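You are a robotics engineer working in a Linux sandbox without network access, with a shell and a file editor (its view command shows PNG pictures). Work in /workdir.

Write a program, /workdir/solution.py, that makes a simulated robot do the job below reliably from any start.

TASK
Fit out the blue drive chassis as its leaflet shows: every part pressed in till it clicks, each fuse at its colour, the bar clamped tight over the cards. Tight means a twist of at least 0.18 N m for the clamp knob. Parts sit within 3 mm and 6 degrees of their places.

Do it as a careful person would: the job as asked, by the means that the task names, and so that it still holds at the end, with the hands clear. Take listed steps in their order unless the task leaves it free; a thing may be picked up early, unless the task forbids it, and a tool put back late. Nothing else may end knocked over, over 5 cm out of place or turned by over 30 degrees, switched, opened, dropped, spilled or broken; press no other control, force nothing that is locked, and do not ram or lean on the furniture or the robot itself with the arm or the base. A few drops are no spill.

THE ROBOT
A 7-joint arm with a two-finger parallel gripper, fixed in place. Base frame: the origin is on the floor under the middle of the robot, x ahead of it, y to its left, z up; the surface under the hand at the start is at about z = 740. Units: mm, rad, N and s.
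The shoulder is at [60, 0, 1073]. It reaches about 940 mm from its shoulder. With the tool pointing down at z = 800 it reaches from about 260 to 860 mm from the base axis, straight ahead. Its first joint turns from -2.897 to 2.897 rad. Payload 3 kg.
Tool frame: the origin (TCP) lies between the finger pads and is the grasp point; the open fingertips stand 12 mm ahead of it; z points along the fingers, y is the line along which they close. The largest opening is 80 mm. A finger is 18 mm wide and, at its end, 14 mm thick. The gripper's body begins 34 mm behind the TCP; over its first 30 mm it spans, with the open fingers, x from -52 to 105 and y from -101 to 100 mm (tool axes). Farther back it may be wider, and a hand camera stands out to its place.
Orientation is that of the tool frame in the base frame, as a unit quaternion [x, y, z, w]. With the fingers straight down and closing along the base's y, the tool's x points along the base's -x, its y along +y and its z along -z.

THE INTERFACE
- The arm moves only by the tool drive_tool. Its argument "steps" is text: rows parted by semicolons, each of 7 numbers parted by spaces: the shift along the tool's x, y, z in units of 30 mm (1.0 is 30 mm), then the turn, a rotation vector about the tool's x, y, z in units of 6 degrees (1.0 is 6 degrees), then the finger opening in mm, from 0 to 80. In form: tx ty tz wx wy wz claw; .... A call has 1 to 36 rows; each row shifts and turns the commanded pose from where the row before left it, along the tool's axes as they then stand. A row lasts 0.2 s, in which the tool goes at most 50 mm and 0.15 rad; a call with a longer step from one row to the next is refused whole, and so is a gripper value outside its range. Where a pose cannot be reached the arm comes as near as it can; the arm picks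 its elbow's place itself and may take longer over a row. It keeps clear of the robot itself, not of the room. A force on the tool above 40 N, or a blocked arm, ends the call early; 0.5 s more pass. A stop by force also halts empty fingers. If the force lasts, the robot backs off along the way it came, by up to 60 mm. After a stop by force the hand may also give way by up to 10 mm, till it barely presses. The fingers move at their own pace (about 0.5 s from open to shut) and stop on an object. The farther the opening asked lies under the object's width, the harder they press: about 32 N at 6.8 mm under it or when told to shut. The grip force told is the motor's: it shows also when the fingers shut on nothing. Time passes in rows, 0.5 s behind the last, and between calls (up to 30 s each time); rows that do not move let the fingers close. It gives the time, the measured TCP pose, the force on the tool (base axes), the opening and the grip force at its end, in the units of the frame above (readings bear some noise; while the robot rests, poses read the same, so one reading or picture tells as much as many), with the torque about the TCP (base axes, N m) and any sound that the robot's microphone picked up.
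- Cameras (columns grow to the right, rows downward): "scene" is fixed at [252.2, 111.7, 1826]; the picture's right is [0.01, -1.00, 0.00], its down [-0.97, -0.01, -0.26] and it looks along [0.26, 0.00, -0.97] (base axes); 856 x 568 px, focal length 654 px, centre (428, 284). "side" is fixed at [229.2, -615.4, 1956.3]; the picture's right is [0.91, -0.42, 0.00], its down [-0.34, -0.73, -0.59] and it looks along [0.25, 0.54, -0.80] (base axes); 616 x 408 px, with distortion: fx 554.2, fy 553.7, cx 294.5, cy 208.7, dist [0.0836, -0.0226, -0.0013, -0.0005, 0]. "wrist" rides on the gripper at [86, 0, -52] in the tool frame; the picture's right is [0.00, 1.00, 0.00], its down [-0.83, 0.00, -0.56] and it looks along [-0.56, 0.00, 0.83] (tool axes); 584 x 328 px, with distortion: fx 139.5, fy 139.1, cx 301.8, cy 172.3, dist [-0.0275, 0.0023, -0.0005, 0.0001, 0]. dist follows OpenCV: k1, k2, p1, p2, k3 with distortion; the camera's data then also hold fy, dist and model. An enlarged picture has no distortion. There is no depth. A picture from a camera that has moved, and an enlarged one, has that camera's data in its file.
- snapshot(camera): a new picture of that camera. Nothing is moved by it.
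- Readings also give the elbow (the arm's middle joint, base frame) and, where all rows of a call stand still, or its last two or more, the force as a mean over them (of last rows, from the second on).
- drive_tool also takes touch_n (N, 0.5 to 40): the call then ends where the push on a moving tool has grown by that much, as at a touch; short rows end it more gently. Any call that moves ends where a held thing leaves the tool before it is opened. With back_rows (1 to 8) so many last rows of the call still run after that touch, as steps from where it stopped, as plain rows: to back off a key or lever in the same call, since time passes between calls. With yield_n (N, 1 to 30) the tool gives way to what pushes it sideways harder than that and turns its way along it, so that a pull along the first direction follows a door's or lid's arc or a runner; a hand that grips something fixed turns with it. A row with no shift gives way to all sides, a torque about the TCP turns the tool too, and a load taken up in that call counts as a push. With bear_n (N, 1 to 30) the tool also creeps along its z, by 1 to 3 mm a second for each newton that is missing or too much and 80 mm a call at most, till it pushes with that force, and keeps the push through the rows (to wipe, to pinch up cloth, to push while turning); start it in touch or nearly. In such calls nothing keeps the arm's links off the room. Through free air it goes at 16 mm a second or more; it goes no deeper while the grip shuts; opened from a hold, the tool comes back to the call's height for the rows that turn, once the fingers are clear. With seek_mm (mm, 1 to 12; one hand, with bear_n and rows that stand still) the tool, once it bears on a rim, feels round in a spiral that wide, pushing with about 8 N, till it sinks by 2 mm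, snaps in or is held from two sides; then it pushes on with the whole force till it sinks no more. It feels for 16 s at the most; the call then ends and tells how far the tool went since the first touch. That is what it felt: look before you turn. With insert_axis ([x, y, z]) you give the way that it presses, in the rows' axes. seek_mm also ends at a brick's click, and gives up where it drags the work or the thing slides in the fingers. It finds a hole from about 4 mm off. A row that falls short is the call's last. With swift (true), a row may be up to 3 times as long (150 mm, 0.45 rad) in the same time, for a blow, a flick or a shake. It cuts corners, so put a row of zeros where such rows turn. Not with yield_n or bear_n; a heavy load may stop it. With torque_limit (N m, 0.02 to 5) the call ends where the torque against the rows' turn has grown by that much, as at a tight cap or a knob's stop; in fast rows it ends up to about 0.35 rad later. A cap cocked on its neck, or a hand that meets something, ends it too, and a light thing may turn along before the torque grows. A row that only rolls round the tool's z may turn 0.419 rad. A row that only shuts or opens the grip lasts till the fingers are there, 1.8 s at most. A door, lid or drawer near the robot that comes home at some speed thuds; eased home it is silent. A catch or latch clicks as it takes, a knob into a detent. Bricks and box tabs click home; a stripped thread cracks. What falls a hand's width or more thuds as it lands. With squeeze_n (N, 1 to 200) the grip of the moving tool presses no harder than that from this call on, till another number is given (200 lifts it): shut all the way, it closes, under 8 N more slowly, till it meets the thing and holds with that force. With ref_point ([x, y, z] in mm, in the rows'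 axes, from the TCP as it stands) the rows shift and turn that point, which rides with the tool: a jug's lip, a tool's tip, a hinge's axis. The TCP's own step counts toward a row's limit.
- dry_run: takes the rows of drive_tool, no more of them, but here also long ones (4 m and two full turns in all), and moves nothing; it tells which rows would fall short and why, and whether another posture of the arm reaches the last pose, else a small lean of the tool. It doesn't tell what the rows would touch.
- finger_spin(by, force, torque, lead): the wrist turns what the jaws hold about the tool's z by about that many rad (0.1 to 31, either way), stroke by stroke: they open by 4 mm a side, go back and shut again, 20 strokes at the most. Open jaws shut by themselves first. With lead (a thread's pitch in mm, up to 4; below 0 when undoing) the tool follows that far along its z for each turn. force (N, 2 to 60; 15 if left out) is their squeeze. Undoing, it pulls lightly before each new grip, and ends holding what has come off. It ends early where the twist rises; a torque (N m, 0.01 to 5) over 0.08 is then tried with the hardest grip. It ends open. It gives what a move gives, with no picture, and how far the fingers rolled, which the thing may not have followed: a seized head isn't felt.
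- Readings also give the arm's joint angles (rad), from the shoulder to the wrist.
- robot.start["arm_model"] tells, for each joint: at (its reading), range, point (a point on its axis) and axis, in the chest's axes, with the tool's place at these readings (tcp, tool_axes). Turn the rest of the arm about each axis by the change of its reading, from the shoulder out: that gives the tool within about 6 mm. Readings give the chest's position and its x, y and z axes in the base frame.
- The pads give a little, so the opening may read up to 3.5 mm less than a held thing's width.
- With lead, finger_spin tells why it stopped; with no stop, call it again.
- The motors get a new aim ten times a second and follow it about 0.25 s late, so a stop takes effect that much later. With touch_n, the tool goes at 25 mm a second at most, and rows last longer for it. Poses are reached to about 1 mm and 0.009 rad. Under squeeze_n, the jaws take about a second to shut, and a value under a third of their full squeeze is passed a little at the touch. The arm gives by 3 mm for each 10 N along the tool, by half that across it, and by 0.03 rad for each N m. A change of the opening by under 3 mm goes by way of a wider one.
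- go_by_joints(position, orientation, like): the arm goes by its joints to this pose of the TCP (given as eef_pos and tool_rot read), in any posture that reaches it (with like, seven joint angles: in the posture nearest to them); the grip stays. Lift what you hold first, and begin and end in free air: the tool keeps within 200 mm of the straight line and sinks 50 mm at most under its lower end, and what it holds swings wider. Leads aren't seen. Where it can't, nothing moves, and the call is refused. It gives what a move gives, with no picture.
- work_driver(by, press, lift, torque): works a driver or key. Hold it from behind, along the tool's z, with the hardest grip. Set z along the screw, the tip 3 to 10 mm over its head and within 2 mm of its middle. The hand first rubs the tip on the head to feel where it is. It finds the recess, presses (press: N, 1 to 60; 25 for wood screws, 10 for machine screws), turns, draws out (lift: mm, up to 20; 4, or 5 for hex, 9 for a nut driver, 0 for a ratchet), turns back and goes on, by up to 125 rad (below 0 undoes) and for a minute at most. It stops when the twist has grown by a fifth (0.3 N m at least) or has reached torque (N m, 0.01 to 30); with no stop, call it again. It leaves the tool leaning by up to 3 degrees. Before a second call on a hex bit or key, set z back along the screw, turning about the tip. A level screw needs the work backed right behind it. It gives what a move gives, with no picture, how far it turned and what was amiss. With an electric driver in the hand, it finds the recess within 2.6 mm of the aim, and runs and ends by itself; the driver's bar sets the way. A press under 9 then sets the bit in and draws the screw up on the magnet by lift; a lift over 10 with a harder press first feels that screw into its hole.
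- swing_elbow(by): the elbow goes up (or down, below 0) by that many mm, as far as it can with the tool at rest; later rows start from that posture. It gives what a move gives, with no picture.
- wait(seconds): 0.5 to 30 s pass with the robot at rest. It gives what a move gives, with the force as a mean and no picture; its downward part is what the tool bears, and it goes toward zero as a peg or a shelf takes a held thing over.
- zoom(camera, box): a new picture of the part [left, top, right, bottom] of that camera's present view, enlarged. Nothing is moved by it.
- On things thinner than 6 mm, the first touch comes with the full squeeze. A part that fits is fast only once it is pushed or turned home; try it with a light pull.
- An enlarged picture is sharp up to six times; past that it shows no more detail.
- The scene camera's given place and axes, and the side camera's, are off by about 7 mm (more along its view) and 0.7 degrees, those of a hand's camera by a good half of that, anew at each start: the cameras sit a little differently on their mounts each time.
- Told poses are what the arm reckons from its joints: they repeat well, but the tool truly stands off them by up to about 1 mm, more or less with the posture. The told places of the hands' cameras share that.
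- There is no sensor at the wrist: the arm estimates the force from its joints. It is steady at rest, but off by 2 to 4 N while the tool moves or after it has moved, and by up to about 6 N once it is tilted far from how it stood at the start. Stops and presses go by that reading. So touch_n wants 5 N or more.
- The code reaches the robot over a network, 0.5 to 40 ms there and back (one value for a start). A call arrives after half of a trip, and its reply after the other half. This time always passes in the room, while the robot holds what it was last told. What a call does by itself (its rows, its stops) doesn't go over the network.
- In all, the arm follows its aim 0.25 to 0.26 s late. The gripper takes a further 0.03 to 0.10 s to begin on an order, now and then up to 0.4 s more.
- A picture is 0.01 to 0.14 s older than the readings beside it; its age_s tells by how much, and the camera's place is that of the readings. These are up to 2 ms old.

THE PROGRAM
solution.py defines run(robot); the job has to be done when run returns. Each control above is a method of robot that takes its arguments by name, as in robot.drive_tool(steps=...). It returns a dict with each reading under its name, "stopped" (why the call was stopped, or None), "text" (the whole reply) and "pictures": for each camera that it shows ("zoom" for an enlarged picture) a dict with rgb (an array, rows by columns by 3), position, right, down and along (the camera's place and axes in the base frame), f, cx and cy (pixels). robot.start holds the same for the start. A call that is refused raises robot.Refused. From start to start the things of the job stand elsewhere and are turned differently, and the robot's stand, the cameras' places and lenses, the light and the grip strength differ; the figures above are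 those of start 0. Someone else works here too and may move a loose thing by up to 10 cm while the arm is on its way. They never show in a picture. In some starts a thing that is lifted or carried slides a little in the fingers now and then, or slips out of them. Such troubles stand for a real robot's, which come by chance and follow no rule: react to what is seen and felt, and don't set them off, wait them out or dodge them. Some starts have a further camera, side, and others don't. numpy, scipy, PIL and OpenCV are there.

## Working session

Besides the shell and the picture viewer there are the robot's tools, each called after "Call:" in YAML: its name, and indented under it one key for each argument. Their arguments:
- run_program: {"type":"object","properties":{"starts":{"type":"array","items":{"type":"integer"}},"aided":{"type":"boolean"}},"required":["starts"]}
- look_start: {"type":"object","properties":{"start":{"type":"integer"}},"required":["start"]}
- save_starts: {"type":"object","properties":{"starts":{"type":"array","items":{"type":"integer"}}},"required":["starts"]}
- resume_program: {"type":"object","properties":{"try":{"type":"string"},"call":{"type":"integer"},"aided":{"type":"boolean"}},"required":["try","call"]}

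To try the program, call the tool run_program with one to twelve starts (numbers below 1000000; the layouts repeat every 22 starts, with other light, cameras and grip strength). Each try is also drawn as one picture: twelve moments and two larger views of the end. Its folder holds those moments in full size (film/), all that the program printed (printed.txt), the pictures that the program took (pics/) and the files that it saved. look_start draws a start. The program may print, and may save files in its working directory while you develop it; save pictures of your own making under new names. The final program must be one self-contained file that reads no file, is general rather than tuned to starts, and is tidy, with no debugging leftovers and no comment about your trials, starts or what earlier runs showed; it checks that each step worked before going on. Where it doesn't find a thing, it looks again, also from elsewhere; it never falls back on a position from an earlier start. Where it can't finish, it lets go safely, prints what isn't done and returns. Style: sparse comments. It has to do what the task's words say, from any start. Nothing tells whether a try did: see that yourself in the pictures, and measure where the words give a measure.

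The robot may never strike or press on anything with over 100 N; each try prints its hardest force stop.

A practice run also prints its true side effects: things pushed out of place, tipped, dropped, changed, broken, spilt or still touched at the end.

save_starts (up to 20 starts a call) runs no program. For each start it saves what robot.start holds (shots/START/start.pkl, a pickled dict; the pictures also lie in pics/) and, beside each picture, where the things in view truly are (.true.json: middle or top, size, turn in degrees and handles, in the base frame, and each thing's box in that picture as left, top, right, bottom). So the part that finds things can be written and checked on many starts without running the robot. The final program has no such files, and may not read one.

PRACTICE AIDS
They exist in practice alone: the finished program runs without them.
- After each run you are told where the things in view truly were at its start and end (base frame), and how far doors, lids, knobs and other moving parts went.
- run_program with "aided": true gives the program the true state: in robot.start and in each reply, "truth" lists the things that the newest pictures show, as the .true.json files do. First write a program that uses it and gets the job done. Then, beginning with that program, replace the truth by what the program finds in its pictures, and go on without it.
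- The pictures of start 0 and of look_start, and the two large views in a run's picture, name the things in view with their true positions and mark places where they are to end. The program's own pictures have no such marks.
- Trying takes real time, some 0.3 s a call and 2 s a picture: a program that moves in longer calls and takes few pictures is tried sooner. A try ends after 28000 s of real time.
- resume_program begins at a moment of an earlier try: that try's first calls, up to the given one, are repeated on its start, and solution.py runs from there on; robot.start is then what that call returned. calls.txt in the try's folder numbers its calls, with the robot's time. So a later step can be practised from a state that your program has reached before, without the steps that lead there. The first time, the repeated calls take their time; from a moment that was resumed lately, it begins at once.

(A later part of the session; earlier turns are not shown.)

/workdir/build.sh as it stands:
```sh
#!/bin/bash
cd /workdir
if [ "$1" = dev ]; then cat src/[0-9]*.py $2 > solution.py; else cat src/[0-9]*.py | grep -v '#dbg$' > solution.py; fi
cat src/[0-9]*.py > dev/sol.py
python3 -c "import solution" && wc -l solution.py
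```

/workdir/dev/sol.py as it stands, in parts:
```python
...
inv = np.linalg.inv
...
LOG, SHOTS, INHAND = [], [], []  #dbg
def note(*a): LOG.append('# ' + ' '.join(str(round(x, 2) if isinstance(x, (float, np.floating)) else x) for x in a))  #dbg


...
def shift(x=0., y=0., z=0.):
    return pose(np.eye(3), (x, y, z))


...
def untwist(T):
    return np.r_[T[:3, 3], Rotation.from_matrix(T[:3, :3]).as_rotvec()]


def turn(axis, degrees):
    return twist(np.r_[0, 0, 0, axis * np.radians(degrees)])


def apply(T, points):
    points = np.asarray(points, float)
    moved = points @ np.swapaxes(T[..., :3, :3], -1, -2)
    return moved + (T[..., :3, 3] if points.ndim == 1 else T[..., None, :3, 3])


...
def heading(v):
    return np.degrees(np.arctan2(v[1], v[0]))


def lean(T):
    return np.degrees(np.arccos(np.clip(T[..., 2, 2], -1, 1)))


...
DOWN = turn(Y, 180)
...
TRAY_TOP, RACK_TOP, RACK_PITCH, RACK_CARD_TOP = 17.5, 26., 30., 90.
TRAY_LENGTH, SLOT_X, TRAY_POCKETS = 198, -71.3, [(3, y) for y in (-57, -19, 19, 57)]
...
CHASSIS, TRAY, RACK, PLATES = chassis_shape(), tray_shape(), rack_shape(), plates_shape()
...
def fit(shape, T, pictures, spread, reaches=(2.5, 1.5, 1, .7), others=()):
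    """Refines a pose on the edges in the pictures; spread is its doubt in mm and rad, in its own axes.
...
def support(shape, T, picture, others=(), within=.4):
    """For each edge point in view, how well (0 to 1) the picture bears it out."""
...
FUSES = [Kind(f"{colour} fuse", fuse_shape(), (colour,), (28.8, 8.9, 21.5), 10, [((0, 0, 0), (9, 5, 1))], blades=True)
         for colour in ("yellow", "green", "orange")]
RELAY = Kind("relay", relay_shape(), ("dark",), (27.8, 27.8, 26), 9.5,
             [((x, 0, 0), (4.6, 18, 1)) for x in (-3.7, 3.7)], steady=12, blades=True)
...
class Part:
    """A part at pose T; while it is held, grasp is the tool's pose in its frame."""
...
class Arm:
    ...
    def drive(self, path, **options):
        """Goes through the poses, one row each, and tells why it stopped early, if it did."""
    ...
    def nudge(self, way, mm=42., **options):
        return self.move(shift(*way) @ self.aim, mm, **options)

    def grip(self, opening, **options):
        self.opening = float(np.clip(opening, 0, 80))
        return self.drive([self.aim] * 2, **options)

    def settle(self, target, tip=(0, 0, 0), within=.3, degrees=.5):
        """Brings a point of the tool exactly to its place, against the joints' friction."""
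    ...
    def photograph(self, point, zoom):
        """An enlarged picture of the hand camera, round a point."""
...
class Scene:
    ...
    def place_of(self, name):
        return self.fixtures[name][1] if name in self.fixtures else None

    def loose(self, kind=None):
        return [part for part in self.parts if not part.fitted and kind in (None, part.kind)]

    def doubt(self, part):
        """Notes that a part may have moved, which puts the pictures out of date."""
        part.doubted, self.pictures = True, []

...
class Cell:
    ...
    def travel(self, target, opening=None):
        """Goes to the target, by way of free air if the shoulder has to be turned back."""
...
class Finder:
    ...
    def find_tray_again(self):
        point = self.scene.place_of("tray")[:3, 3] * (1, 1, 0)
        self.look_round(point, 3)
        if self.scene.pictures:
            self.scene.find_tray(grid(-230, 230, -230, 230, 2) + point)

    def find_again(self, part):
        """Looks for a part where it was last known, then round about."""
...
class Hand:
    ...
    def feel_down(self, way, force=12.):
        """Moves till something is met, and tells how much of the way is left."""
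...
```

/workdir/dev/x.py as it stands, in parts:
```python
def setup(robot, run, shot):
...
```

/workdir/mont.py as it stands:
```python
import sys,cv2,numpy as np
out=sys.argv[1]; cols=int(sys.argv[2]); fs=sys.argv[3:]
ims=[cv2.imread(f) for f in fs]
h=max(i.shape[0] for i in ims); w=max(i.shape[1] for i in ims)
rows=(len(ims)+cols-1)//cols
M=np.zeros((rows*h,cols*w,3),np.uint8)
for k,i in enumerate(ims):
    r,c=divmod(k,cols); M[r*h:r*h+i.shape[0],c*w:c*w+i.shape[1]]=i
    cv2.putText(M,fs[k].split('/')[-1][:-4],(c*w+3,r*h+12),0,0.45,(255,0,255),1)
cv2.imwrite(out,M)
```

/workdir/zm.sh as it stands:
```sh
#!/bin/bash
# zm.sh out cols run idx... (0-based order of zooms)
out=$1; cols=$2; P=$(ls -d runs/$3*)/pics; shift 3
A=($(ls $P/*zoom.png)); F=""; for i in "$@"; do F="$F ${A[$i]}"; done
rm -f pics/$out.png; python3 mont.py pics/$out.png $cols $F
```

View /workdir/pics/a.png

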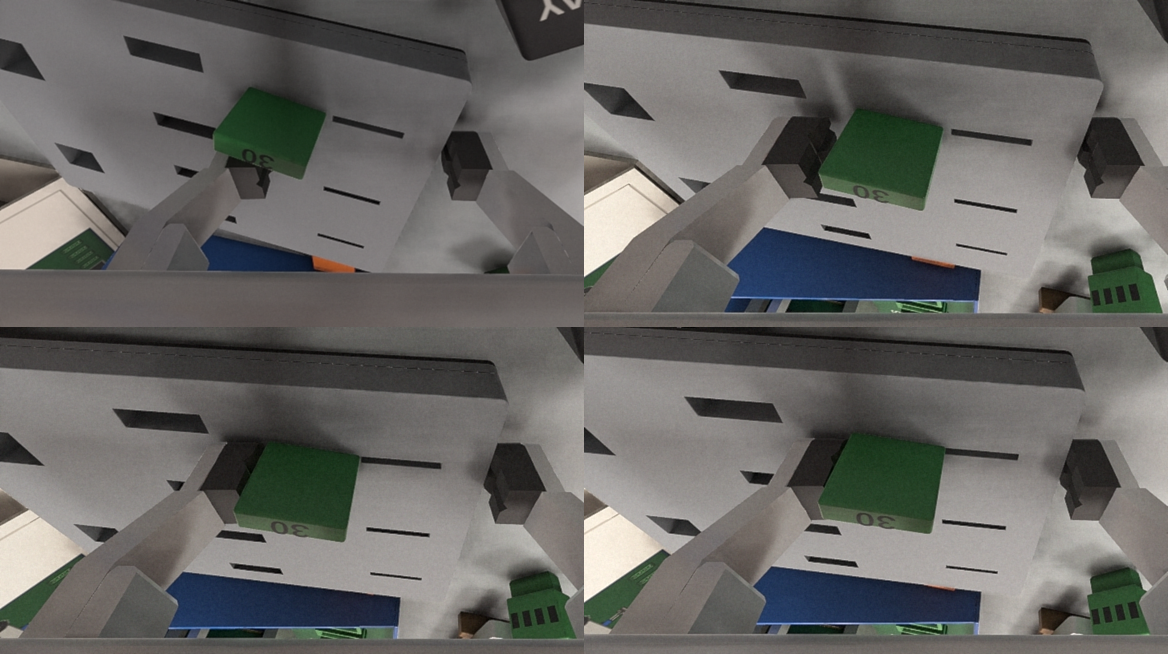

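```bash
cd /workdir && cat > dev/x1.py <<'EOF'


def rel(job, part, label):
    arm = job.arm
    picture = arm.photograph(part.middle, 2.6)
    best = None
    for dy in (0, -3, 3):
        T = fit(part.kind.shape, shift(y=dy) @ part.T, [picture], (3, 3, 1.5, .05, .05, .06), (3, 2, 1.2, .8, .6), [])[0]
        m = support(part.kind.shape, T, picture, []).mean()
        if best is None or m > best[0]: best = (m, T)
    part.T = best[1]
    p = apply(inv(arm.tool), part.middle)
    note("EXP", label, "pic", picture.number, "t", arm.reading["time_s"], "w", arm.width, arm.reading["gripper_force"], "fuse in tool", p, "world", part.middle, "yaw", heading(part.T[:3, 0]), "m", best[0])
    return p


def trial(job, part, yaw, dy, tilt, height):
    arm, sc, cell = job.arm, job.scene, job.cell
    job.finder.find_tray_again()
    job.finder.find_again(part)
    part = next(iter(sc.loose(part.kind)), None)
    tray = sc.place_of("tray")
    note("REL", untwist(inv(tray) @ part.T) * (1, 1, 1, 57, 57, 57), lean(part.T), "NEXT", yaw, dy, tilt, height)
    x, y, _ = apply(inv(tray), part.middle)
    span = x + (part.kind.size[0] + TRAY_LENGTH) / 2
    tool = tray @ shift((span - TRAY_LENGTH) / 2 + .6, y + dy, TRAY_TOP + height) @ turn(Y, -tilt) @ turn(Z, yaw) @ DOWN
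    up = -32 * tool[:3, 2]
    cell.travel(shift(*up) @ tool, 80)
    arm.settle(shift(*up) @ tool, within=.6)
    if job.hand.feel_down(-up) < 3:
        p0 = rel(job, part, "open")
        arm.opening = 0
        for k in range(9):
            base = arm.aim
            st = arm.drive([shift(z=.05 * (i % 2)) @ base for i in range(1, 3 if k < 3 else 9)])
            p = rel(job, part, k)
            if st or abs(p[0] - p0[0]) > 7 or arm.width < 45: break
        arm.grip(arm.width + 8)
    arm.nudge(up, 7)
    sc.doubt(part); part.merit = 0
    return part


def run(robot):
    job, arm, sc = setup(robot, '047_start95', 7)
    sc.fixtures['tray'] = (TRAY, shift(-26.63, -263.61, .08) @ turn(Z, -.33))
    sc.parts = [p for i, p in job.done.items() if i < 6]
    job.done = {i: p for i, p in job.done.items() if i < 6}
    part = Part(FUSES[1], shift(-69.03, -309.48, 29.14 + 10.75) @ turn(Z, 171.6), .9)
    sc.parts.append(part)
    sc.parts.append(Part(FUSES[2], shift(-68.19, -169.65, 6.25) @ turn(Z, 121) @ turn(X, 90) @ shift(z=10.75), .9))
    sc.parts.append(Part(RELAY, shift(-129, -381, 22.5 + 13) @ turn(Z, 31), .9))
    sc.clutter[:] = np.where(sc.clutter > 50, sc.clutter, 0)
    try:
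        for v in ((90, -4, 9, 9.5), (90, 0, 6, 8.5), (90, 3, 9, 9.5), (-90, 0, 9, 9.5)):
            part = trial(job, part, *v)
        job.finder.find_tray_again()
        job.finder.find_again(part)
        part = next(iter(sc.loose(part.kind)), None)
        note("REL", untwist(inv(sc.place_of("tray")) @ part.T) * (1, 1, 1, 57, 57, 57), lean(part.T))
    except Exception: traceback.print_exc()
    open("log.txt", "w").write("\n".join(LOG))
    print("\n".join(l[:170] for l in LOG if l.startswith(("# REL", "# EXP", "# tray ["))))
EOF
cat dev/x_end.py dev/x1.py > dev/x.py && ./build.sh dev dev/x.py
```

```text
2728 solution.py
```

Call:
resume_program:
  try: "047_start95"
  call: 267

```text
start 95: the program ran to its end; ended at 559 s after 152 calls; force stops 0; side effects: none; picture: runs/049_start95/film.png
truly, at the start (base frame, mm): retaining bar middle [556.0, 42.0, 756.0], turned -95.0 degrees; main card middle [616.0, 337.0, 788.0], turned -87.0 degrees; axis card middle [613.0, 394.0, 788.0], turned -87.0 degrees; axis card middle [619.0, 274.0, 788.0], turned -87.0 degrees; axis card middle [615.0, 364.0, 788.0], turned -87.0 degrees; axis card middle [618.0, 304.0, 788.0], turned -87.0 degrees; yellow fuse middle [610.0, -190.0, 763.0], turned -90.0 degrees; green fuse middle [640.0, -236.0, 764.0], turned -98.0 degrees; orange fuse middle [641.0, -99.0, 744.0], turned 31.0 degrees; relay middle [843.0, -237.0, 758.0], turned 164.0 degrees; relay middle [580.0, -306.0, 758.0], turned 31.0 degrees; terminal block middle [455.0, 32.0, 754.0], turned -88.0 degrees; terminal block middle [537.0, -119.0, 754.0], turned 145.0 degrees; terminal block middle [495.0, -139.0, 754.0], turned 149.0 degrees; terminal block middle [465.0,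 -27.0, 754.0], turned 177.0 degrees; clamp knob middle [783.0, 307.0, 748.0], turned 73.0 degrees
truly, at the end (base frame, mm): retaining bar middle [556.0, 42.0, 756.0], turned -95.0 degrees; main card middle [751.0, 140.0, 798.0], turned -90.0 degrees; axis card middle [750.0, 105.0, 798.0], turned -90.0 degrees; axis card middle [751.0, 40.0, 797.0], turned -90.0 degrees; axis card middle [750.0, 9.0, 797.0], turned -90.0 degrees; axis card middle [750.0, 73.0, 797.0], turned -90.0 degrees; yellow fuse middle [653.0, 200.0, 770.0], turned -90.0 degrees; green fuse middle [712.0, -290.0, 763.0], turned -117.0 degrees; orange fuse middle [641.0, -96.0, 744.0], turned 104.0 degrees; relay middle [891.0, -263.0, 758.0], turned 163.0 degrees; relay middle [580.0, -306.0, 758.0], turned 31.0 degrees; terminal block middle [455.0, 32.0, 754.0], turned -88.0 degrees; terminal block middle [537.0, -119.0, 754.0], turned 145.0 degrees; terminal block middle [495.0, -139.0, 754.0], turned 149.0 degrees; terminal block middle [465.0, -27.0, 754.0], turned 177.0 degrees; clamp knob middle [783.0, 307.0, 748.0], turned 73.0 degrees
3.22  -1.12] world [ -66.62 -310.93   31.22] yaw 171.49 m 0.78
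# EXP 5 pic 12 t 396.4 w 74.2 26.8 fuse in tool [ -3.64 -23.28  -0.85] world [ -66.51 -311.08   30.7 ] yaw 171.37 m 0.76
# EXP 6 pic 13 t 398.6 w 74.0 27.4 fuse in tool [ -3.12 -23.27  -0.95] world [ -66.56 -311.61   31.03] yaw 171.14 m 0.77
# EXP 7 pic 14 t 400.7 w 74.2 27.3 fuse in tool [ -2.81 -23.29  -1.18] world [ -66.46 -311.71   30.93] yaw 171.14 m 0.77
# EXP 8 pic 15 t 402.9 w 74.2 26.6 fuse in tool [ -2.21 -23.27  -0.85] world [ -66.46 -312.31   31.02] yaw 171.17 m 0.77
# tray [ -23.48 -266.72    0.04    0.02    0.02   -0.69] 0.82
# REL [-42.26 -46.43  39.21  -0.29  -0.99  -7.41] 1.01 NEXT 90 0 6 8.5
# EXP open pic 22 t 429.7 w 79.9 0.0 fuse in tool [ -0.57 -21.15  -0.45] world [ -65.47 -312.33   28.73] yaw -8.25 m 0.77
# EXP 0 pic 23 t 435.4 w 74.0 26.7 fuse in tool [  1.45 -22.92  -0.44] world [ -64.32 -314.53   29.15] yaw -9.83 m 0.74
# EXP 1 pic 24 t 436.4 w 74.0 27.4 fuse in tool [  3.44 -23.04  -1.02] world [ -64.25 -316.09   29.07] yaw -10.73 m 0.76
# EXP 2 pic 25 t 437.3 w 74.0 26.8 fuse in tool [  3.53 -22.92  -0.26] world [ -64.32 -316.35   28.51] yaw -11.45 m 0.74
# EXP 3 pic 26 t 439.4 w 73.7 27.3 fuse in tool [  7.21 -23.11  -0.1 ] world [ -64.38 -320.03   28.47] yaw -13.98 m 0.69
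# tray [ -18.   -279.94   -0.05    0.01    0.03   -6.81] 0.82
# REL [-41.82 -46.34  39.65  -1.74   0.83 171.58] 1.25 NEXT 90 3 9 9.5
# EXP open pic 33 t 467.5 w 79.9 0.0 fuse in tool [  2.75 -21.5    1.07] world [ -64.15 -320.53   28.85] yaw 164.61 m 0.71
# EXP 0 pic 34 t 471.9 w 0.0 21.2 fuse in tool [  5.63 -21.4    4.66] world [ -64.64 -325.14   28.16] yaw 165.0 m 0.35
# tray [  21.96 -304.82   -0.09    0.     -0.02  -13.24] 0.82
# REL [-41.26 -46.19  39.32  -1.16   0.5  171.35] 0.86 NEXT -90 0 9 9.5
# EXP open pic 46 t 513.1 w 79.9 0.0 fuse in tool [ 0.38 20.25  0.42] world [ -29.87 -339.95   29.08] yaw 160.13 m 0.75
# EXP 0 pic 47 t 518.9 w 74.5 27.2 fuse in tool [-3.39 21.72 -0.66] world [ -29.35 -343.65   30.13] yaw 159.19 m 0.71
# EXP 1 pic 48 t 519.9 w 74.5 26.8 fuse in tool [-4.01 21.66 -1.13] world [ -29.62 -344.22   30.93] yaw 158.39 m 0.66
# EXP 2 pic 49 t 520.8 w 74.5 26.5 fuse in tool [-4.93 21.45 -1.21] world [ -30.14 -344.96   31.04] yaw 157.8 m 0.72
# EXP 3 pic 50 t 523.5 w 0.0 21.0 fuse in tool [-4.62 20.1   1.87] world [ -29.96 -345.03   30.99] yaw 157.59 m 0.31
# tray [  57.5  -334.56    0.16    0.01   -0.04  -18.92] 0.8
# REL [-40.73 -46.38  39.37   1.34   0.13 171.32] 0.86
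```

```bash
cd /workdir; grep -E "^# (EXP|REL|tray)" runs/049_start95/log.txt | cut -c1-170 | head -14; sed -n '/EXP open/,/EXP 3/p' runs/049_start95/log.txt | cut -c1-150 | head -12; ./zm.sh a 3 049 6 7 10 15 23 26
```

```text
# tray [ -26.47 -263.44    0.01    0.08    0.01   -0.31] 0.84
# REL [-42.37 -46.67  39.51  -0.93   0.49 171.57] 0.66 NEXT 90 -4 9 9.5
# EXP open pic 6 t 382.4 w 79.7 0.0 fuse in tool [ -4.87 -20.82   1.12] world [ -68.8  -309.6    29.12] yaw 171.75 m 0.76
# EXP 0 pic 7 t 388.1 w 73.7 26.5 fuse in tool [ -4.61 -22.88  -1.03] world [ -67.03 -310.1    30.95] yaw 171.57 m 0.72
# EXP 1 pic 8 t 389.1 w 73.7 27.6 fuse in tool [ -4.22 -23.06  -1.17] world [ -66.98 -310.34   31.08] yaw 171.74 m 0.78
# EXP 2 pic 9 t 390.0 w 74.0 26.4 fuse in tool [ -4.24 -22.9   -1.21] world [ -66.75 -310.31   31.22] yaw 171.75 m 0.78
# EXP 3 pic 10 t 392.1 w 74.0 27.0 fuse in tool [ -4.07 -23.07  -0.89] world [ -66.83 -310.65   30.97] yaw 171.58 m 0.77
# EXP 4 pic 11 t 394.3 w 74.0 27.4 fuse in tool [ -3.59 -23.22  -1.12] world [ -66.62 -310.93   31.22] yaw 171.49 m 0.78
# EXP 5 pic 12 t 396.4 w 74.2 26.8 fuse in tool [ -3.64 -23.28  -0.85] world [ -66.51 -311.08   30.7 ] yaw 171.37 m 0.76
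# EXP 6 pic 13 t 398.6 w 74.0 27.4 fuse in tool [ -3.12 -23.27  -0.95] world [ -66.56 -311.61   31.03] yaw 171.14 m 0.77
# EXP 7 pic 14 t 400.7 w 74.2 27.3 fuse in tool [ -2.81 -23.29  -1.18] world [ -66.46 -311.71   30.93] yaw 171.14 m 0.77
# EXP 8 pic 15 t 402.9 w 74.2 26.6 fuse in tool [ -2.21 -23.27  -0.85] world [ -66.46 -312.31   31.02] yaw 171.17 m 0.77
# tray [ -23.48 -266.72    0.04    0.02    0.02   -0.69] 0.82
# REL [-42.26 -46.43  39.21  -0.29  -0.99  -7.41] 1.01 NEXT 90 0 6 8.5
# EXP open pic 6 t 382.4 w 79.7 0.0 fuse in tool [ -4.87 -20.82   1.12] world [ -68.8  -309.6    29.12] yaw 171.75 m 0.76
388.1 [ -89.57 -314.55   26.72] tilt [-0.17 -8.07] yaw 89.6 err [-0.57 -0.39 -0.16] F [0.2, -1.2, -4.2] Tz 0.16 w 73.7 26.5 q [-0.541, 0.658, 0.124, 2
# EXP 0 pic 7 t 388.1 w 73.7 26.5 fuse in tool [ -4.61 -22.88  -1.03] world [ -67.03 -310.1    30.95] yaw 171.57 m 0.72
389.1 [ -89.67 -314.45   26.72] tilt [-0.08 -7.99] yaw 89.7 err [-0.67 -0.29 -0.16] F [0.1, -1.0, -1.2] Tz -0.54 w 73.7 27.6 q [-0.543, 0.658, 0.126, 
# EXP 1 pic 8 t 389.1 w 73.7 27.6 fuse in tool [ -4.22 -23.06  -1.17] world [ -66.98 -310.34   31.08] yaw 171.74 m 0.78
390.0 [ -89.27 -314.45   26.82] tilt [-0.16 -8.07] yaw 89.7 err [-0.27 -0.29 -0.06] F [1.7, 1.3, -3.2] Tz 0.28 w 74.0 26.4 q [-0.541, 0.66, 0.124, 2.0
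# EXP 2 pic 9 t 390.0 w 74.0 26.4 fuse in tool [ -4.24 -22.9   -1.21] world [ -66.75 -310.31   31.22] yaw 171.75 m 0.78
392.1 [ -89.57 -314.55   26.82] tilt [-0.09 -8.15] yaw 89.6 err [-0.57 -0.39 -0.06] F [0.8, -0.6, -3.7] Tz 0.13 w 74.0 27.0 q [-0.543, 0.658, 0.126, 2
# EXP 3 pic 10 t 392.1 w 74.0 27.0 fuse in tool [ -4.07 -23.07  -0.89] world [ -66.83 -310.65   30.97] yaw 171.58 m 0.77
# EXP open pic 22 t 429.7 w 79.9 0.0 fuse in tool [ -0.57 -21.15  -0.45] world [ -65.47 -312.33   28.73] yaw -8.25 m 0.77
435.4 [ -87.07 -312.65   26.62] tilt [-0.27 -5.22] yaw 88.9 err [-0.63 -0.28  0.53] F [1.4, -0.4, -3.4] Tz 0.34 w 74.0 26.7 q [-0.529, 0.667, 0.119, 2
# EXP 0 pic 23 t 435.4 w 74.0 26.7 fuse in tool [  1.45 -22.92  -0.44] world [ -64.32 -314.53   29.15] yaw -9.83 m 0.74
```

View /workdir/pics/a.png

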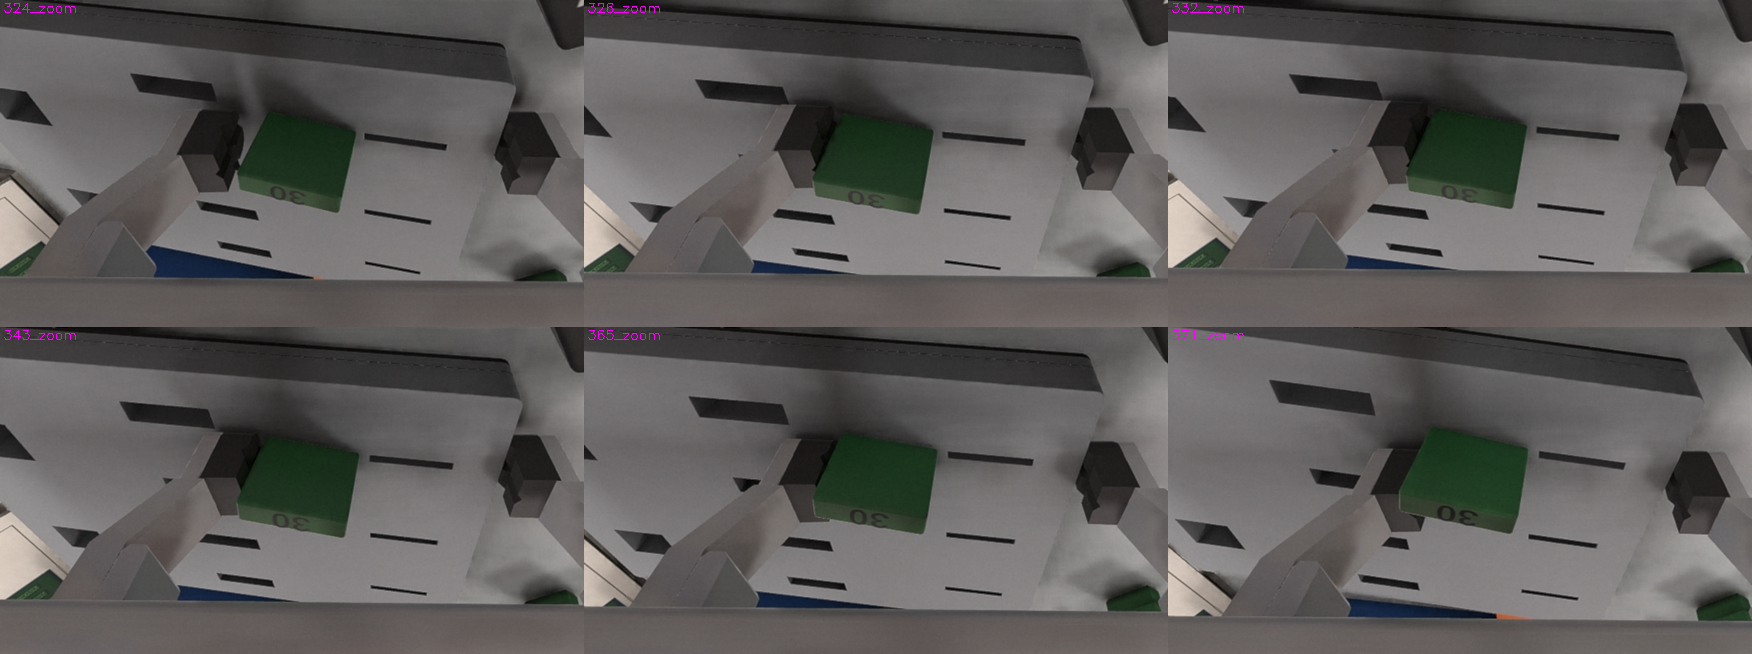

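```bash
cd /workdir && for r in 039 040 041 042; do echo "=== $r"; head -c 2600 runs/${r}_start73/printed.txt | cut -c1-170; done; grep -n -A4 "def tell" runs/039_start73/solution.py
```

```text
=== 039
held tool [ -67.82 -310.28   34.36] [-0.13 -0.05] err [0.29 0.08 0.12] F [-0.6 -0.4  2.1] T [0.04, -0.05, 0.02] w 28.4 37.7 None
0 tool [ -67.72 -310.28   34.36] [ 0.03 -0.06] err [0.13 0.21 2.5 ] F [-3.2  0.2  7.4] T [0.01, 0.0, 0.01] w 28.4 37.7 None
3 tool [ -67.12 -311.08   33.46] [0.24 1.96] err [-0.09 -0.49  0.87] F [-0.9  1.   2.4] T [0.07, -0.64, 0.26] w 29.2 37.2 None
6 tool [ -66.42 -310.88   33.86] [0.42 4.87] err [-0.26 -0.18  0.58] F [-3.   1.4  0.4] T [-0.33, -0.89, -0.19] w 29.7 39.4 None
9 tool [ -65.22 -310.87   34.66] [0.92 7.77] err [ 0.05 -0.06  0.74] F [-4.7 -2.4  5.6] T [-0.04, -0.83, -0.02] w 30.2 39.2 None
12 tool [ -63.82 -310.97   36.37] [ 1.24 10.52] err [ 0.52 -0.04  1.85] F [-1.4 -1.7  2. ] T [0.01, -0.36, 0.07] w 31.1 38.9 None
15 tool [ -62.62 -311.66   39.27] [ 1.73 13.76] err [ 0.76 -0.61  4.21] F [-4.4 -3.5 10. ] T [-0.16, -0.45, 0.01] w 30.8 38.0 None
18 tool [ -61.92 -312.46   39.57] [ 1.59 17.04] err [ 0.48 -1.28  4.02] F [-11.1  -7.7  25. ] T [-0.71, 0.23, 0.41] w 31.3 37.9 None
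21 tool [ -60.23 -312.15   42.27] [ 2.22 20.2 ] err [ 1.16 -0.85  6.28] F [-2.5  5.4 20.2] T [0.61, -0.85, -0.03] w 30.8 37.8 None
24 tool [ -59.33 -312.15   43.07] [ 2.38 23.35] err [ 1.03 -0.72  6.7 ] F [-5.2 -0.7 18. ] T [0.12, -0.26, 0.05] w 30.2 37.7 None
27 tool [ -52.43 -311.02   50.28] [ 2.72 24.57] err [0. 0. 0.] F [-1.2 -2.1  3.2] T [0.22, -0.2, -0.13] w 0.0 27.3 stopped in row 2: the force on the tool passed its limi
# examine [ -67.85 -310.49   29.61] [('green fuse', np.float64(0.88), np.float64(0.37))] [4, 6, 5]
# found green fuse [ -71.4  -312.16   29.55] up [-0.01  0.03  1.  ] yaw 173.34 merit 0.88
# tray [ -28.59 -265.05    0.31   -0.06    0.13    1.14] 0.92
=== 040
held tool [ -68.52 -309.98   34.96] [-0.35  0.08] err [-0.4   0.75 -0.29] F [-0.1 -0.8  1.4] T [0.02, -0.04, -0.12] w 8.4 38.0 None
0 tool [ -67.82 -310.28   34.96] [-0.    0.17] err [0.03 0.21 1.1 ] F [-1.4 -1.3  3. ] T [0.15, -0.09, -0.04] w 8.4 38.0 None
3 tool [ -67.82 -309.48   34.46] [-2.74  0.46] err [-0.08  0.15  0.39] F [-2.5 -1.9  3.7] T [0.28, -0.25, -0.08] w 8.6 38.1 None
6 tool [ -68.12 -308.88   35.36] [-5.01  0.83] err [-0.49 -0.12  1.12] F [-1.1 -3.2  5.1] T [0.89, 0.18, -0.11] w 8.9 38.5 None
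9 tool [ -67.62 -307.78   35.26] [-8.11  0.8 ] err [-0.1  0.1  0.9] F [-1.2 -4.2  3.1] T [0.79, -0.24, -0.39] w 9.7 38.9 None
12 tool [ -67.53 -307.17   36.05] [-10.97   1.32] err [-0.12 -0.18  1.63] F [-2.1 -3.3  4.6] T [0.94, -0.16, -0.09] w 10.3 37.4 None
15 tool [ -67.63 -306.37   35.75] [-13.72   1.58] err [-0.33 -0.27  1.3 ] F [ 2.4 -7.1  5.7] T [0.51, 0.15, 0.12] w 11.9 38.0 None
18 tool [ -66.93 -303.97   35.95] [-16.95   1.91] err [0.26 1.24 1.52] F [-1.  -1.8  1.9] T [0.47, -0.22, 0.1] w 11.9 37.7 None
12 tool [ -66.83 -305.57   35.85] [-11.21   1.22] err [0.58 1.42 1.43] F [-0.8  1.4  6.8] T [0.37, -0.06, 0.01] w 10.5 37.6 None
6 tool [ -67.52 -307.48   34.95] [-5.02  0.72] err [0.11 1.28 0.72] F [-0.6  0.1  4.2] T [0.92, -0.26, -0.1] w 8.9 38.0 None
0 tool [ -67.42 -309.58   34.86] [-0.12  0.07] err [0.43 0.91 1.  ] F [-1.9  1.   4.5] T [0.0, 0.0, 0.07] w 8.4 37.7 None
0 tool [ -67.42 -309.58   34.86] [-0.12  0.07] err [0.43 0.91 1.  ] F [-1.6  1.   4.8] T [0.0, 0.02, 0.06] w 8.4 38.0 None
-3 tool [ -68.42 -310.28   33.96] [ 2.6  -0.44] err [-0.46  1.07 -0.11] F [-1.   1.6  3.4] T [-0.13, 0.14, 0.12] w 8.6 37.8 None
-6 tool [ -68.32 -311.78   35.36] [ 5.13 -0.49] err [-0.25  0.45  1.13] F [-0.5 -0.1  5.5] T [-0.21, 0.41, -0.1] w 8.9 38.0 None
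-9 tool [ -68.02 -312.77   36.57] [ 8.09 -1.03] err [0.16 0.33 2.21] F [-3.4  1.1  8.3] T [-0.47, 0.11, -0.25] w 8.6 36.9 None
-12 tool [ -67.52 -314.37   37.97] [11.17 -1.35] err [ 0.77 -0.38  3.55] F [ 2.5 -0.1 -0.2] T [-0.66, 0.48, -0.21] w 8.6 38.8 None
-15 tool [ -68.02 -315.27   38.67] [13.81 -1.74] err [ 0.38 -0.39  4.22] F [-1.6 -1.2 10.8] T [-0.38, 0.12, -0.28] w 8.4 38.3 None
-18 tool [ -67.92 -315.97   39.57] [16.81 -1.83] err [ 0.59 -0.2   5.15] F [-6.5  0.6 16.4] T [-0.37, 0.41, -0.05] w 8.6 38.6 None
-12 tool [ -67.82 -312.47   36.77] [11.31 -1.07] err [0.47 1.52 2.34] F [-2.7  3.1  9.6] T [-0.24, 0.03, 0.13] w 8.6 37.3 None
-6 tool [ -67.72 -311.38   34.46] [ 5.46 -0.72] err [0.35 0.85 0.23] F [-1.2  0.6  4.3] T [-0.12, -0.1, 0.18] w 8.6 37.8 None
0 tool [ -68.22 -310.78   33.66] [-0.
=== 041
creep tool [ -66.72 -310.88   33.16] [0.5  3.73] err [-0.26 -0.21  0.11] F [-0.5  0.3  1.1] T [-0.24, -0.81, -0.08] w 29.4 39.2 None
creep tool [ -66.42 -310.78   33.26] [0.59 3.8 ] err [ 0.04 -0.11  0.21] F [-4.4 -4.8  3.3] T [0.05, -0.87, -0.1] w 29.4 39.5 None
creep tool [ -66.62 -310.98   33.16] [0.67 3.88] err [-0.16 -0.31  0.11] F [-7.4 -4.5  4.5] T [0.14, -0.68, 0.44] w 29.4 37.4 None
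creep tool [ -66.12 -310.58   33.56] [0.44 3.98] err [0.34 0.09 0.51] F [-1.5 -0.9  1.7] T [0.1, -0.47, 0.03] w 29.4 37.7 None
creep tool [ -66.12 -310.28   33.06] [0.67 5.1 ] err [0.34 0.39 0.01] F [-0.1 -1.6  0.8] T [0.18, -0.1, -0.06] w 0.0 27.2 None
creep tool [ -66.12 -310.28   33.06] [0.67 5.1 ] err [0.34 0.39 0.01] F [ 0.4 -1.1  0.6] T [0.15, -0.03, -0.04] w 0.0 27.4 None
REL [-48.86 -46.08  40.13   0.41   1.51 171.02] 0.9233770967914632
hang tool [ -80.11 -322.87   41.78] [-1.26  0.44] err [-0.25 -0.1  -0.93] F [-3.4 -2.  -0.6] T [0.21, -0.28, 0.15] w 8.9 36.8 None
hang tool [ -79.81 -322.48   41.58] [-1.26  0.56] err [ 0.05  0.3  -1.13] F [-1.2 -1.1 -1.8] T [-0.04, -0.19, -0.2] w 8.6 38.7 None
hang tool [ -79.71 -322.47   41.78] [-1.26  0.44] err [ 0.15  0.3  -0.93] F [-0.7 -1.  -0.8] T [0.05, -0.05, -0.11] w 8.6 37.6 None
rock tool [ -79.71 -322.18   40.58] [-1.04  0.21] err [ 0.15  0.6  -1.13] F [ 0.3 -0.8 -3.7] T [-0.36, -0.3, -0.52] w 8.6 38.0 None
rock tool [ -79.61 -322.28   39.68] [-1.15  0.44] err [ 0.25  0.5  -2.03] F [-0.3 -1.1 -1.7] T [0.03, -0.03, -0.14] w 8.4 38.2 None
rock tool [ -80.11 -323.38   39.48] [-1.26  0.44] err [-0.25 -0.6  -2.23] F [-1.8 -2.  -0.5] T [0.13, -0.2, 0.0] w 8.4 37.3 None
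rock tool [ -79.31 -322.98   39.38] [-1.15  0.32] err [ 0.55 -0.2  -2.33] F [-1.1  0.6  0.2] T [0.08, -0.32, 0.14] w 8.4 38.1 None
rock tool [ -80.31 -322.48   39.28] [-1.72  0.34] err [0. 0. 0.] F [-2.1 -2.1  3.5] T [0.22, -0.18, -0.04] w 8.4 37.8 stopped in row 8: the force on the tool passed its l
REL [-49.93 -45.98  39.65  -0.28  -0.72  -7.69] 0.9044087284569455
=== 042
   rel [-42.36 -45.77  39.49  -2.19  -0.34  -7.99] 0.91 tray [ -24.43 -264.1     0.48   -0.11    0.22    0.6 ] 0.74
   rel [-41.81 -45.6   39.41  -2.77   0.49  -8.3 ] 0.92 tray [ -24.04 -264.63    0.55   -0.08    0.31    0.82] 0.76
creep tool [ -66.02 -310.48   32.96] [0.35 3.9 ] err [0.52 0.18 0.9 ] F [-0.5 -0.4  2.9] T [0.25, -0.59, 0.18] w 29.4 37.4 None
   rel [-42.56 -45.59  39.39  -2.7    0.37  -8.28] 0.92 tray [ -23.45 -263.91    0.7     0.04    0.28    1.07] 0.76
creep tool [ -65.62 -310.58   32.86] [0.27 3.83] err [0.92 0.08 0.8 ] F [-5.8 -3.1  9.9] T [-0.23, -0.4, 0.17] w 29.4 38.4 None
   rel [-43.3  -45.69  39.46  -2.75   0.2   -8.38] 0.93 tray [ -22.33 -263.69    0.46    0.      0.3     1.04] 0.76
creep tool [ -66.62 -310.68   33.06] [0.27 3.99] err [-0.08 -0.02  1.  ] F [-10.5  -6.4  10.4] T [-0.07, -0.58, 0.33] w 29.4 37.6 None
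   rel [-43.91 -45.49  39.32  -2.91   0.43  -8.3 ] 0.93 tray [ -22.87 -263.71    0.4     0.07    0.43    1.27] 0.75
creep tool [ -66.42 -310.78   32.96] [0.27 3.82] err [ 0.12 -0.12  0.9 ] F [-3.4 -3.5  5.6] T [-0.04, -0.74, -0.07] w 29.4 37.5 None
   rel [-44.76 -45.72  39.36  -2.23   0.54  -8.08] 0.94 tray [ -21.74 -263.52    0.4    -0.01    0.35    0.98] 0.76
creep tool [ -66.52 -310.68   32.96] [0.18 3.75] err [ 0.02 -0.02  0.9 ] F [-3.3 -2.3  5.6] T [0.15, -0.74, -0.07] w 29.4 37.4 None
   rel [-45.48 -45.78  39.39  -1.94   0.47  -8.16] 0.95 tray [ -21.01 -262.43    0.46   -0.1     0.36    1.06] 0.74
creep tool [ -66.22 -310.58   33.16] [0.28 3.99] err [0.32 0.08 1.1 ] F [-2.9 -2.   3.3] T [0.19, -0.76, 0.02] w 29.4 37.8 None
   rel [-46.17 -45.69  39.5   -2.89   0.35  -8.25] 0.94 tray [ -20.28 -262.55    0.46   -0.05    0.3     1.18] 0.75
creep tool [ -66.32 -310.58   33.06] [0.37 4.06] err [0.22 0.08 1.  ] F [-2.3 -2.6  2. ] T [0.35, -0.66, 0.06] w 29.4 37.8 None
REL [-47.34 -46.13  39.87  -1.2    0.55  -7.84] 0.856119110211645
   rel [-47.58 -45.76  39.55  -2.32  -0.28  -8.23] 0.91 tray [ -20.   -263.31    0.38   -0.09    0.31    1.37] 0.74
   rel [-47.95 -45.    39.1   -2.84  -0.5   -7.19] 0.85 tray [ -19.96 -263.29    1.29   -0.01   -0.08    0.92] 0.72
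creep tool [ -68.22 -309.18   33.86] [-1.79 -3.36] err [-0.01  0.75  1.7 ] F [ 4.2  7.5 13.4] T [0.74, 0.27, 0.16] w 29.2 37.7 None
   rel [-47.15 -44.83  39.    -3.06  -0.51  -7.05] 0.86 tray [ -20.68 -262.9     1.68    0.04   -0.46    0.88] 0.75
creep tool [ -68.02 -309.48   33.46] [-1.87 -3.27] err [0.19 0.45 1.3 ] F [ 5.3 -3.7  0.4] T [0.12, 0.71, -0.34] w 29.2 37.6 None
   rel [-46.4  -44.83  39.01  -3.18  -0.77  -7.39] 0.86 tray [ -20.99 -262.58    1.1
2565:def tell(arm, *a):
2566-    print(*a, "tool", arm.tool[:3, 3], np.degrees(bearing(arm.tool)[0][:2]), "err", (arm.tool - arm.aim)[:3, 3], "F", arm.force, "T", arm.reading["ft_torque"], "w", arm.width, arm.reading["gripper_force"], arm.reading["stopped"])
2567-
2568-
2569-def run(robot):
```

```bash
cd /workdir && ./zm.sh a 4 039 0 1 2 3; ./zm.sh b 4 040 0 1 2 3; python3 -c "
from PIL import Image
a=Image.open('pics/a.png'); b=Image.open('pics/b.png')
W=Image.new('RGB',(max(a.width,b.width),a.height+b.height)); W.paste(a,(0,0)); W.paste(b,(0,a.height)); W.thumbnail((1900,1900)); W.save('pics/a.png')"
```

```text
(no output)
```

View /workdir/pics/a.png

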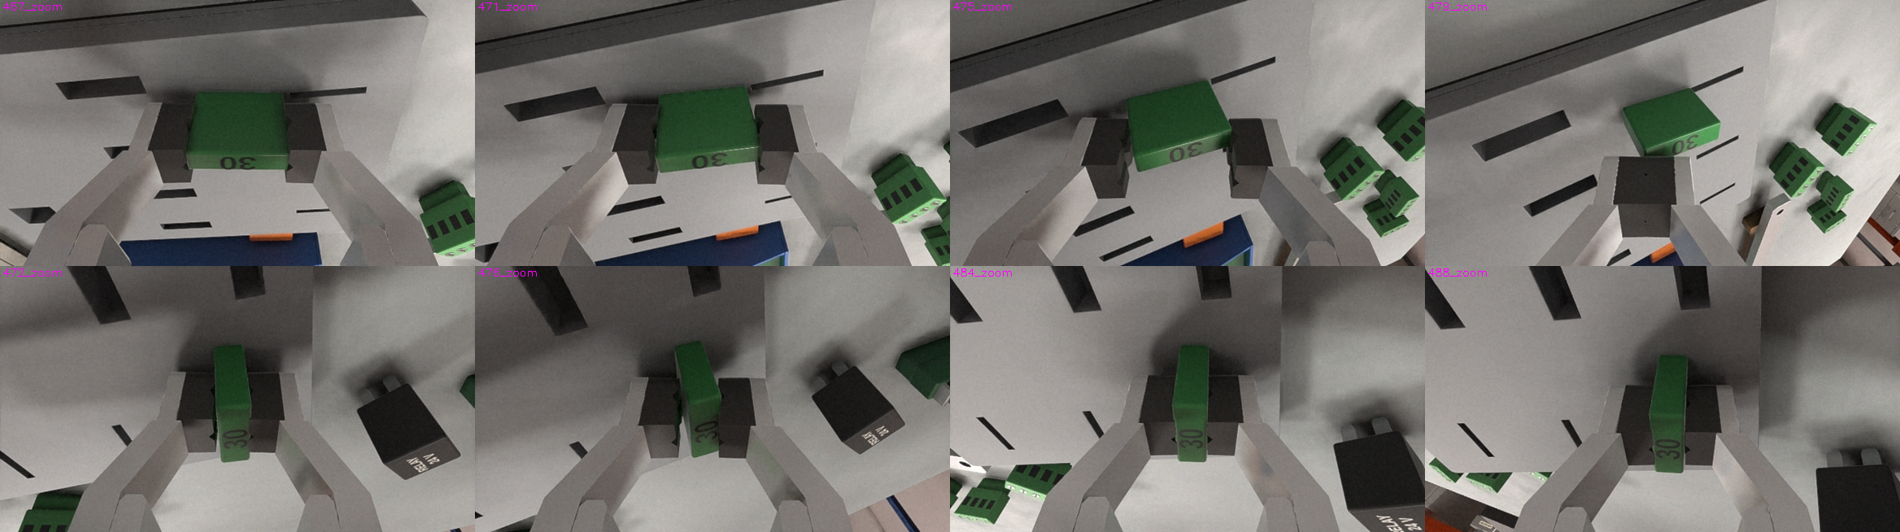

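```bash
cd /workdir && diff <(sed -n '/^class Hand/,/def inspect/p' runs/043_start73/solution.py) <(sed -n '/^class Hand/,/def inspect/p' runs/045_start73/solution.py) | grep '^<' | cut -c1-200; sed -n 7,24p runs/043_start73/log.txt | cut -c1-130; sed -n '/def loosen/,/def deliver/p' runs/043_start73/solution.py
```

```text
<     def leaning(self, fuse, hold, angles):
<         """A fuse's bottom edge towards the tray's middle, and the tool poses round it for which there is room."""
<         (length, _, height), ground, T = fuse.kind.size, self.scene.ground(fuse), fuse.T
<         edge = shift(*apply(T, (length / 2, 0, -height))[:2], TRAY_TOP) @ turn(Z, heading(T[:3, 1]) - 90)
<         arcs = [[edge @ turn(Y, angle) @ hold @ turn(Z, yaw) @ DOWN for angle in angles] for yaw in (0, 180)]
<         arcs = [list(takewhile(lambda tool: self.cell.can_hold(tool, ground) is not None, arc)) for arc in arcs]
<         return edge, np.array(max(arcs, key=len))
< 
<     def clasp(self, tool, opening):
<         """Comes straight down to a pose and shuts the fingers there; tells whether they got there."""
<         self.cell.travel(shift(z=32) @ tool, opening)
<         self.arm.settle(shift(z=32) @ tool, within=.8)
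<         if self.feel_down(-32 * Z) > 3:
<             self.arm.nudge(32 * Z, 7)
<             return False
<         self.arm.grip(0)
<         return True
< 
<     def lean_on(self, fuse):
<         """Leans a fuse by its ends as far as it gives. While it holds out it forces the jaws, and creeps along."""
<         arm, (length, _, height) = self.arm, fuse.kind.size
<         _, arc = self.leaning(fuse, shift(-length / 2, 0, height - 7) @ turn(Z, 90), (0, 5, 9, 13))
<         if len(arc) > 1 and self.clasp(arc[0], length + 8):
<             snug, step = arm.width, 0
<             for _ in range(12):
<                 step += arm.width < snug + .6
<                 if step == len(arc) or arm.width < snug - 2 or arm.drive([shift(z=-2.5) @ arc[step]] * 8):
<                     break
<             arm.grip(length + 10)
< 
<     def tip_over(self, fuse):
<         """Tips a fuse that gives over its edge. The fingertips roll on the tray and so hold that down."""
<         arm, (length, width, height) = self.arm, fuse.kind.size
<         edge, arc = self.leaning(fuse, shift(-8, 0, 12), range(12, 52, 3))
<         for _ in range(2):
<             if len(arc) > 6 and self.clasp(shift(z=1) @ arc[0], width + 6):
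<                 arm.move(shift(z=-4) @ arc[0], 1)
<                 arm.drive(shift(z=-4) @ np.array([*arc, arc[-1]]))
<                 arm.photograph(fuse.middle, 2.6)  #dbg
<                 arm.grip(width + 6)
<                 arm.nudge(35 * Z, 7)
<                 fuse.T = edge @ turn(Y, max(lean(fuse.T) + 20, 70)) @ shift(-length / 2, 0, height)
<         fuse.merit = 0
# REL [-42.15 -46.04  39.84   0.01  -0.83  -7.28] 0.86
601.8 [ -67.85 -309.91   64.06] tilt [ 0.11 -0.14] yaw 82.8 err [-0.09  0.45  0.06] F [-0.6, -1.3, 0.3] Tz 0.03 w 36.5 0.0 q [-0.2
603.7 [ -68.02 -310.58   32.36] tilt [ 0.11 -0.14] yaw 82.7 err [-0.23 -0.38  0.34] F [-0.6, -1.0, 2.0] Tz 0.08 w 36.5 0.0 q [-0.2
604.8 [ -67.72 -309.68   32.46] tilt [-0.12  0.11] yaw 82.5 err [0.07 0.52 0.44] F [-0.7, -1.1, 1.3] Tz -0.08 w 28.9 38.2 q [-0.27
606.9 [ -67.12 -310.68   32.16] tilt [0.35 3.58] yaw 82.6 err [-0.67 -0.15  1.46] F [-1.3, 0.3, 4.5] Tz 0.17 w 29.4 37.4 q [-0.269
609.1 [ -65.12 -310.87   34.26] tilt [0.95 7.6 ] yaw 82.3 err [ 0.21 -0.19  2.69] F [1.0, 0.4, 0.9] Tz -0.14 w 30.2 37.7 q [-0.257
611.2 [ -65.42 -311.17   34.36] tilt [1.12 7.75] yaw 82.4 err [-0.09 -0.49  2.79] F [-1.0, 1.6, 1.0] Tz -0.22 w 30.2 38.4 q [-0.25
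612.8 [ -66.12 -309.58   31.06] tilt [1.27 8.97] yaw 82.6 err [-0.78  1.1  -0.51] F [-0.2, -1.6, 2.5] Tz -0.01 w 0.0 29.4 q [-0.25
613.9 [ -66.02 -310.78   34.16] tilt [1.   8.58] yaw 82.5 err [ 0.1  -1.19  3.1 ] F [-3.2, -1.6, 6.6] Tz 0.02 w 38.6 0.0 q [-0.255
615.6 [ -66.25 -309.9    66.46] tilt [1.27 8.97] yaw 82.6 err [-0.13 -0.32  0.4 ] F [0.7, -1.2, -0.6] Tz -0.06 w 38.9 0.0 q [-0.25
617.4 [ -60.56 -224.68  206.58] tilt [-0.13 -0.21] yaw 90.1 err [-0.13 -0.05 -0.13] F [-0.7, -1.2, 1.5] Tz -0.03 w 79.9 0.0 q [-0.
619.2 [ -67.39 -349.17  170.45] tilt [-0.13 -0.21] yaw 90.1 err [ 0.13 -0.27  0.1 ] F [0.2, -1.0, 0.6] Tz 0.13 w 79.9 0.0 q [-0.33
621.8 [-117.78 -268.13  169.82] tilt [ 0.04 -0.24] yaw 30.1 err [-0.01 -0.3  -0.52] F [0.1, -1.7, 0.9] Tz 0.02 w 79.9 0.0 q [-0.10
# confirm green fuse [ -67.92 -310.33   29.61] -0.31
# examine [ -67.92 -310.33   29.61] [('green fuse', np.float64(0.91), np.float64(0.39))] [3, 5, 4]
# found green fuse [ -66.33 -325.77   29.25] up [0.   0.02 1.  ] yaw 177.69 merit 0.91
# tray [ -25.57 -282.6     0.49   -0.11   -0.01    0.41] 0.21
# REL [-40.31 -61.32  39.44   0.23   1.33 177.01] 0.98
    def loosen(self, part):
        """Works a fuse that has its blades caught in the tray till it lies free. Each try counts against the part."""
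        kind, bumps = part.kind, self.arm.bumps
        self.caught += [kind] * 3
        while kind in FUSES and self.caught.count(kind) < self.PATIENCE:
            self.finder.find_again(part)
            self.scene.find_tray_again()
            part = next(iter(self.scene.loose(kind)), None)
            if part is None or lean(part.T) > 80 or abs(part.solids[0].corners[:, 2].min() - TRAY_TOP) > 4:
                return
            note("REL", untwist(inv(self.scene.place_of("tray")) @ part.T) * (1, 1, 1, 57, 57, 57), lean(part.T))  #dbg
            self.caught.append(kind)
            self.scene.doubt(part)
            (self.hand.lean_on if lean(part.T) < 6 else self.hand.tip_over)(part)
            self.arm.bumps = bumps

    def deliver(self, part, seat):
```

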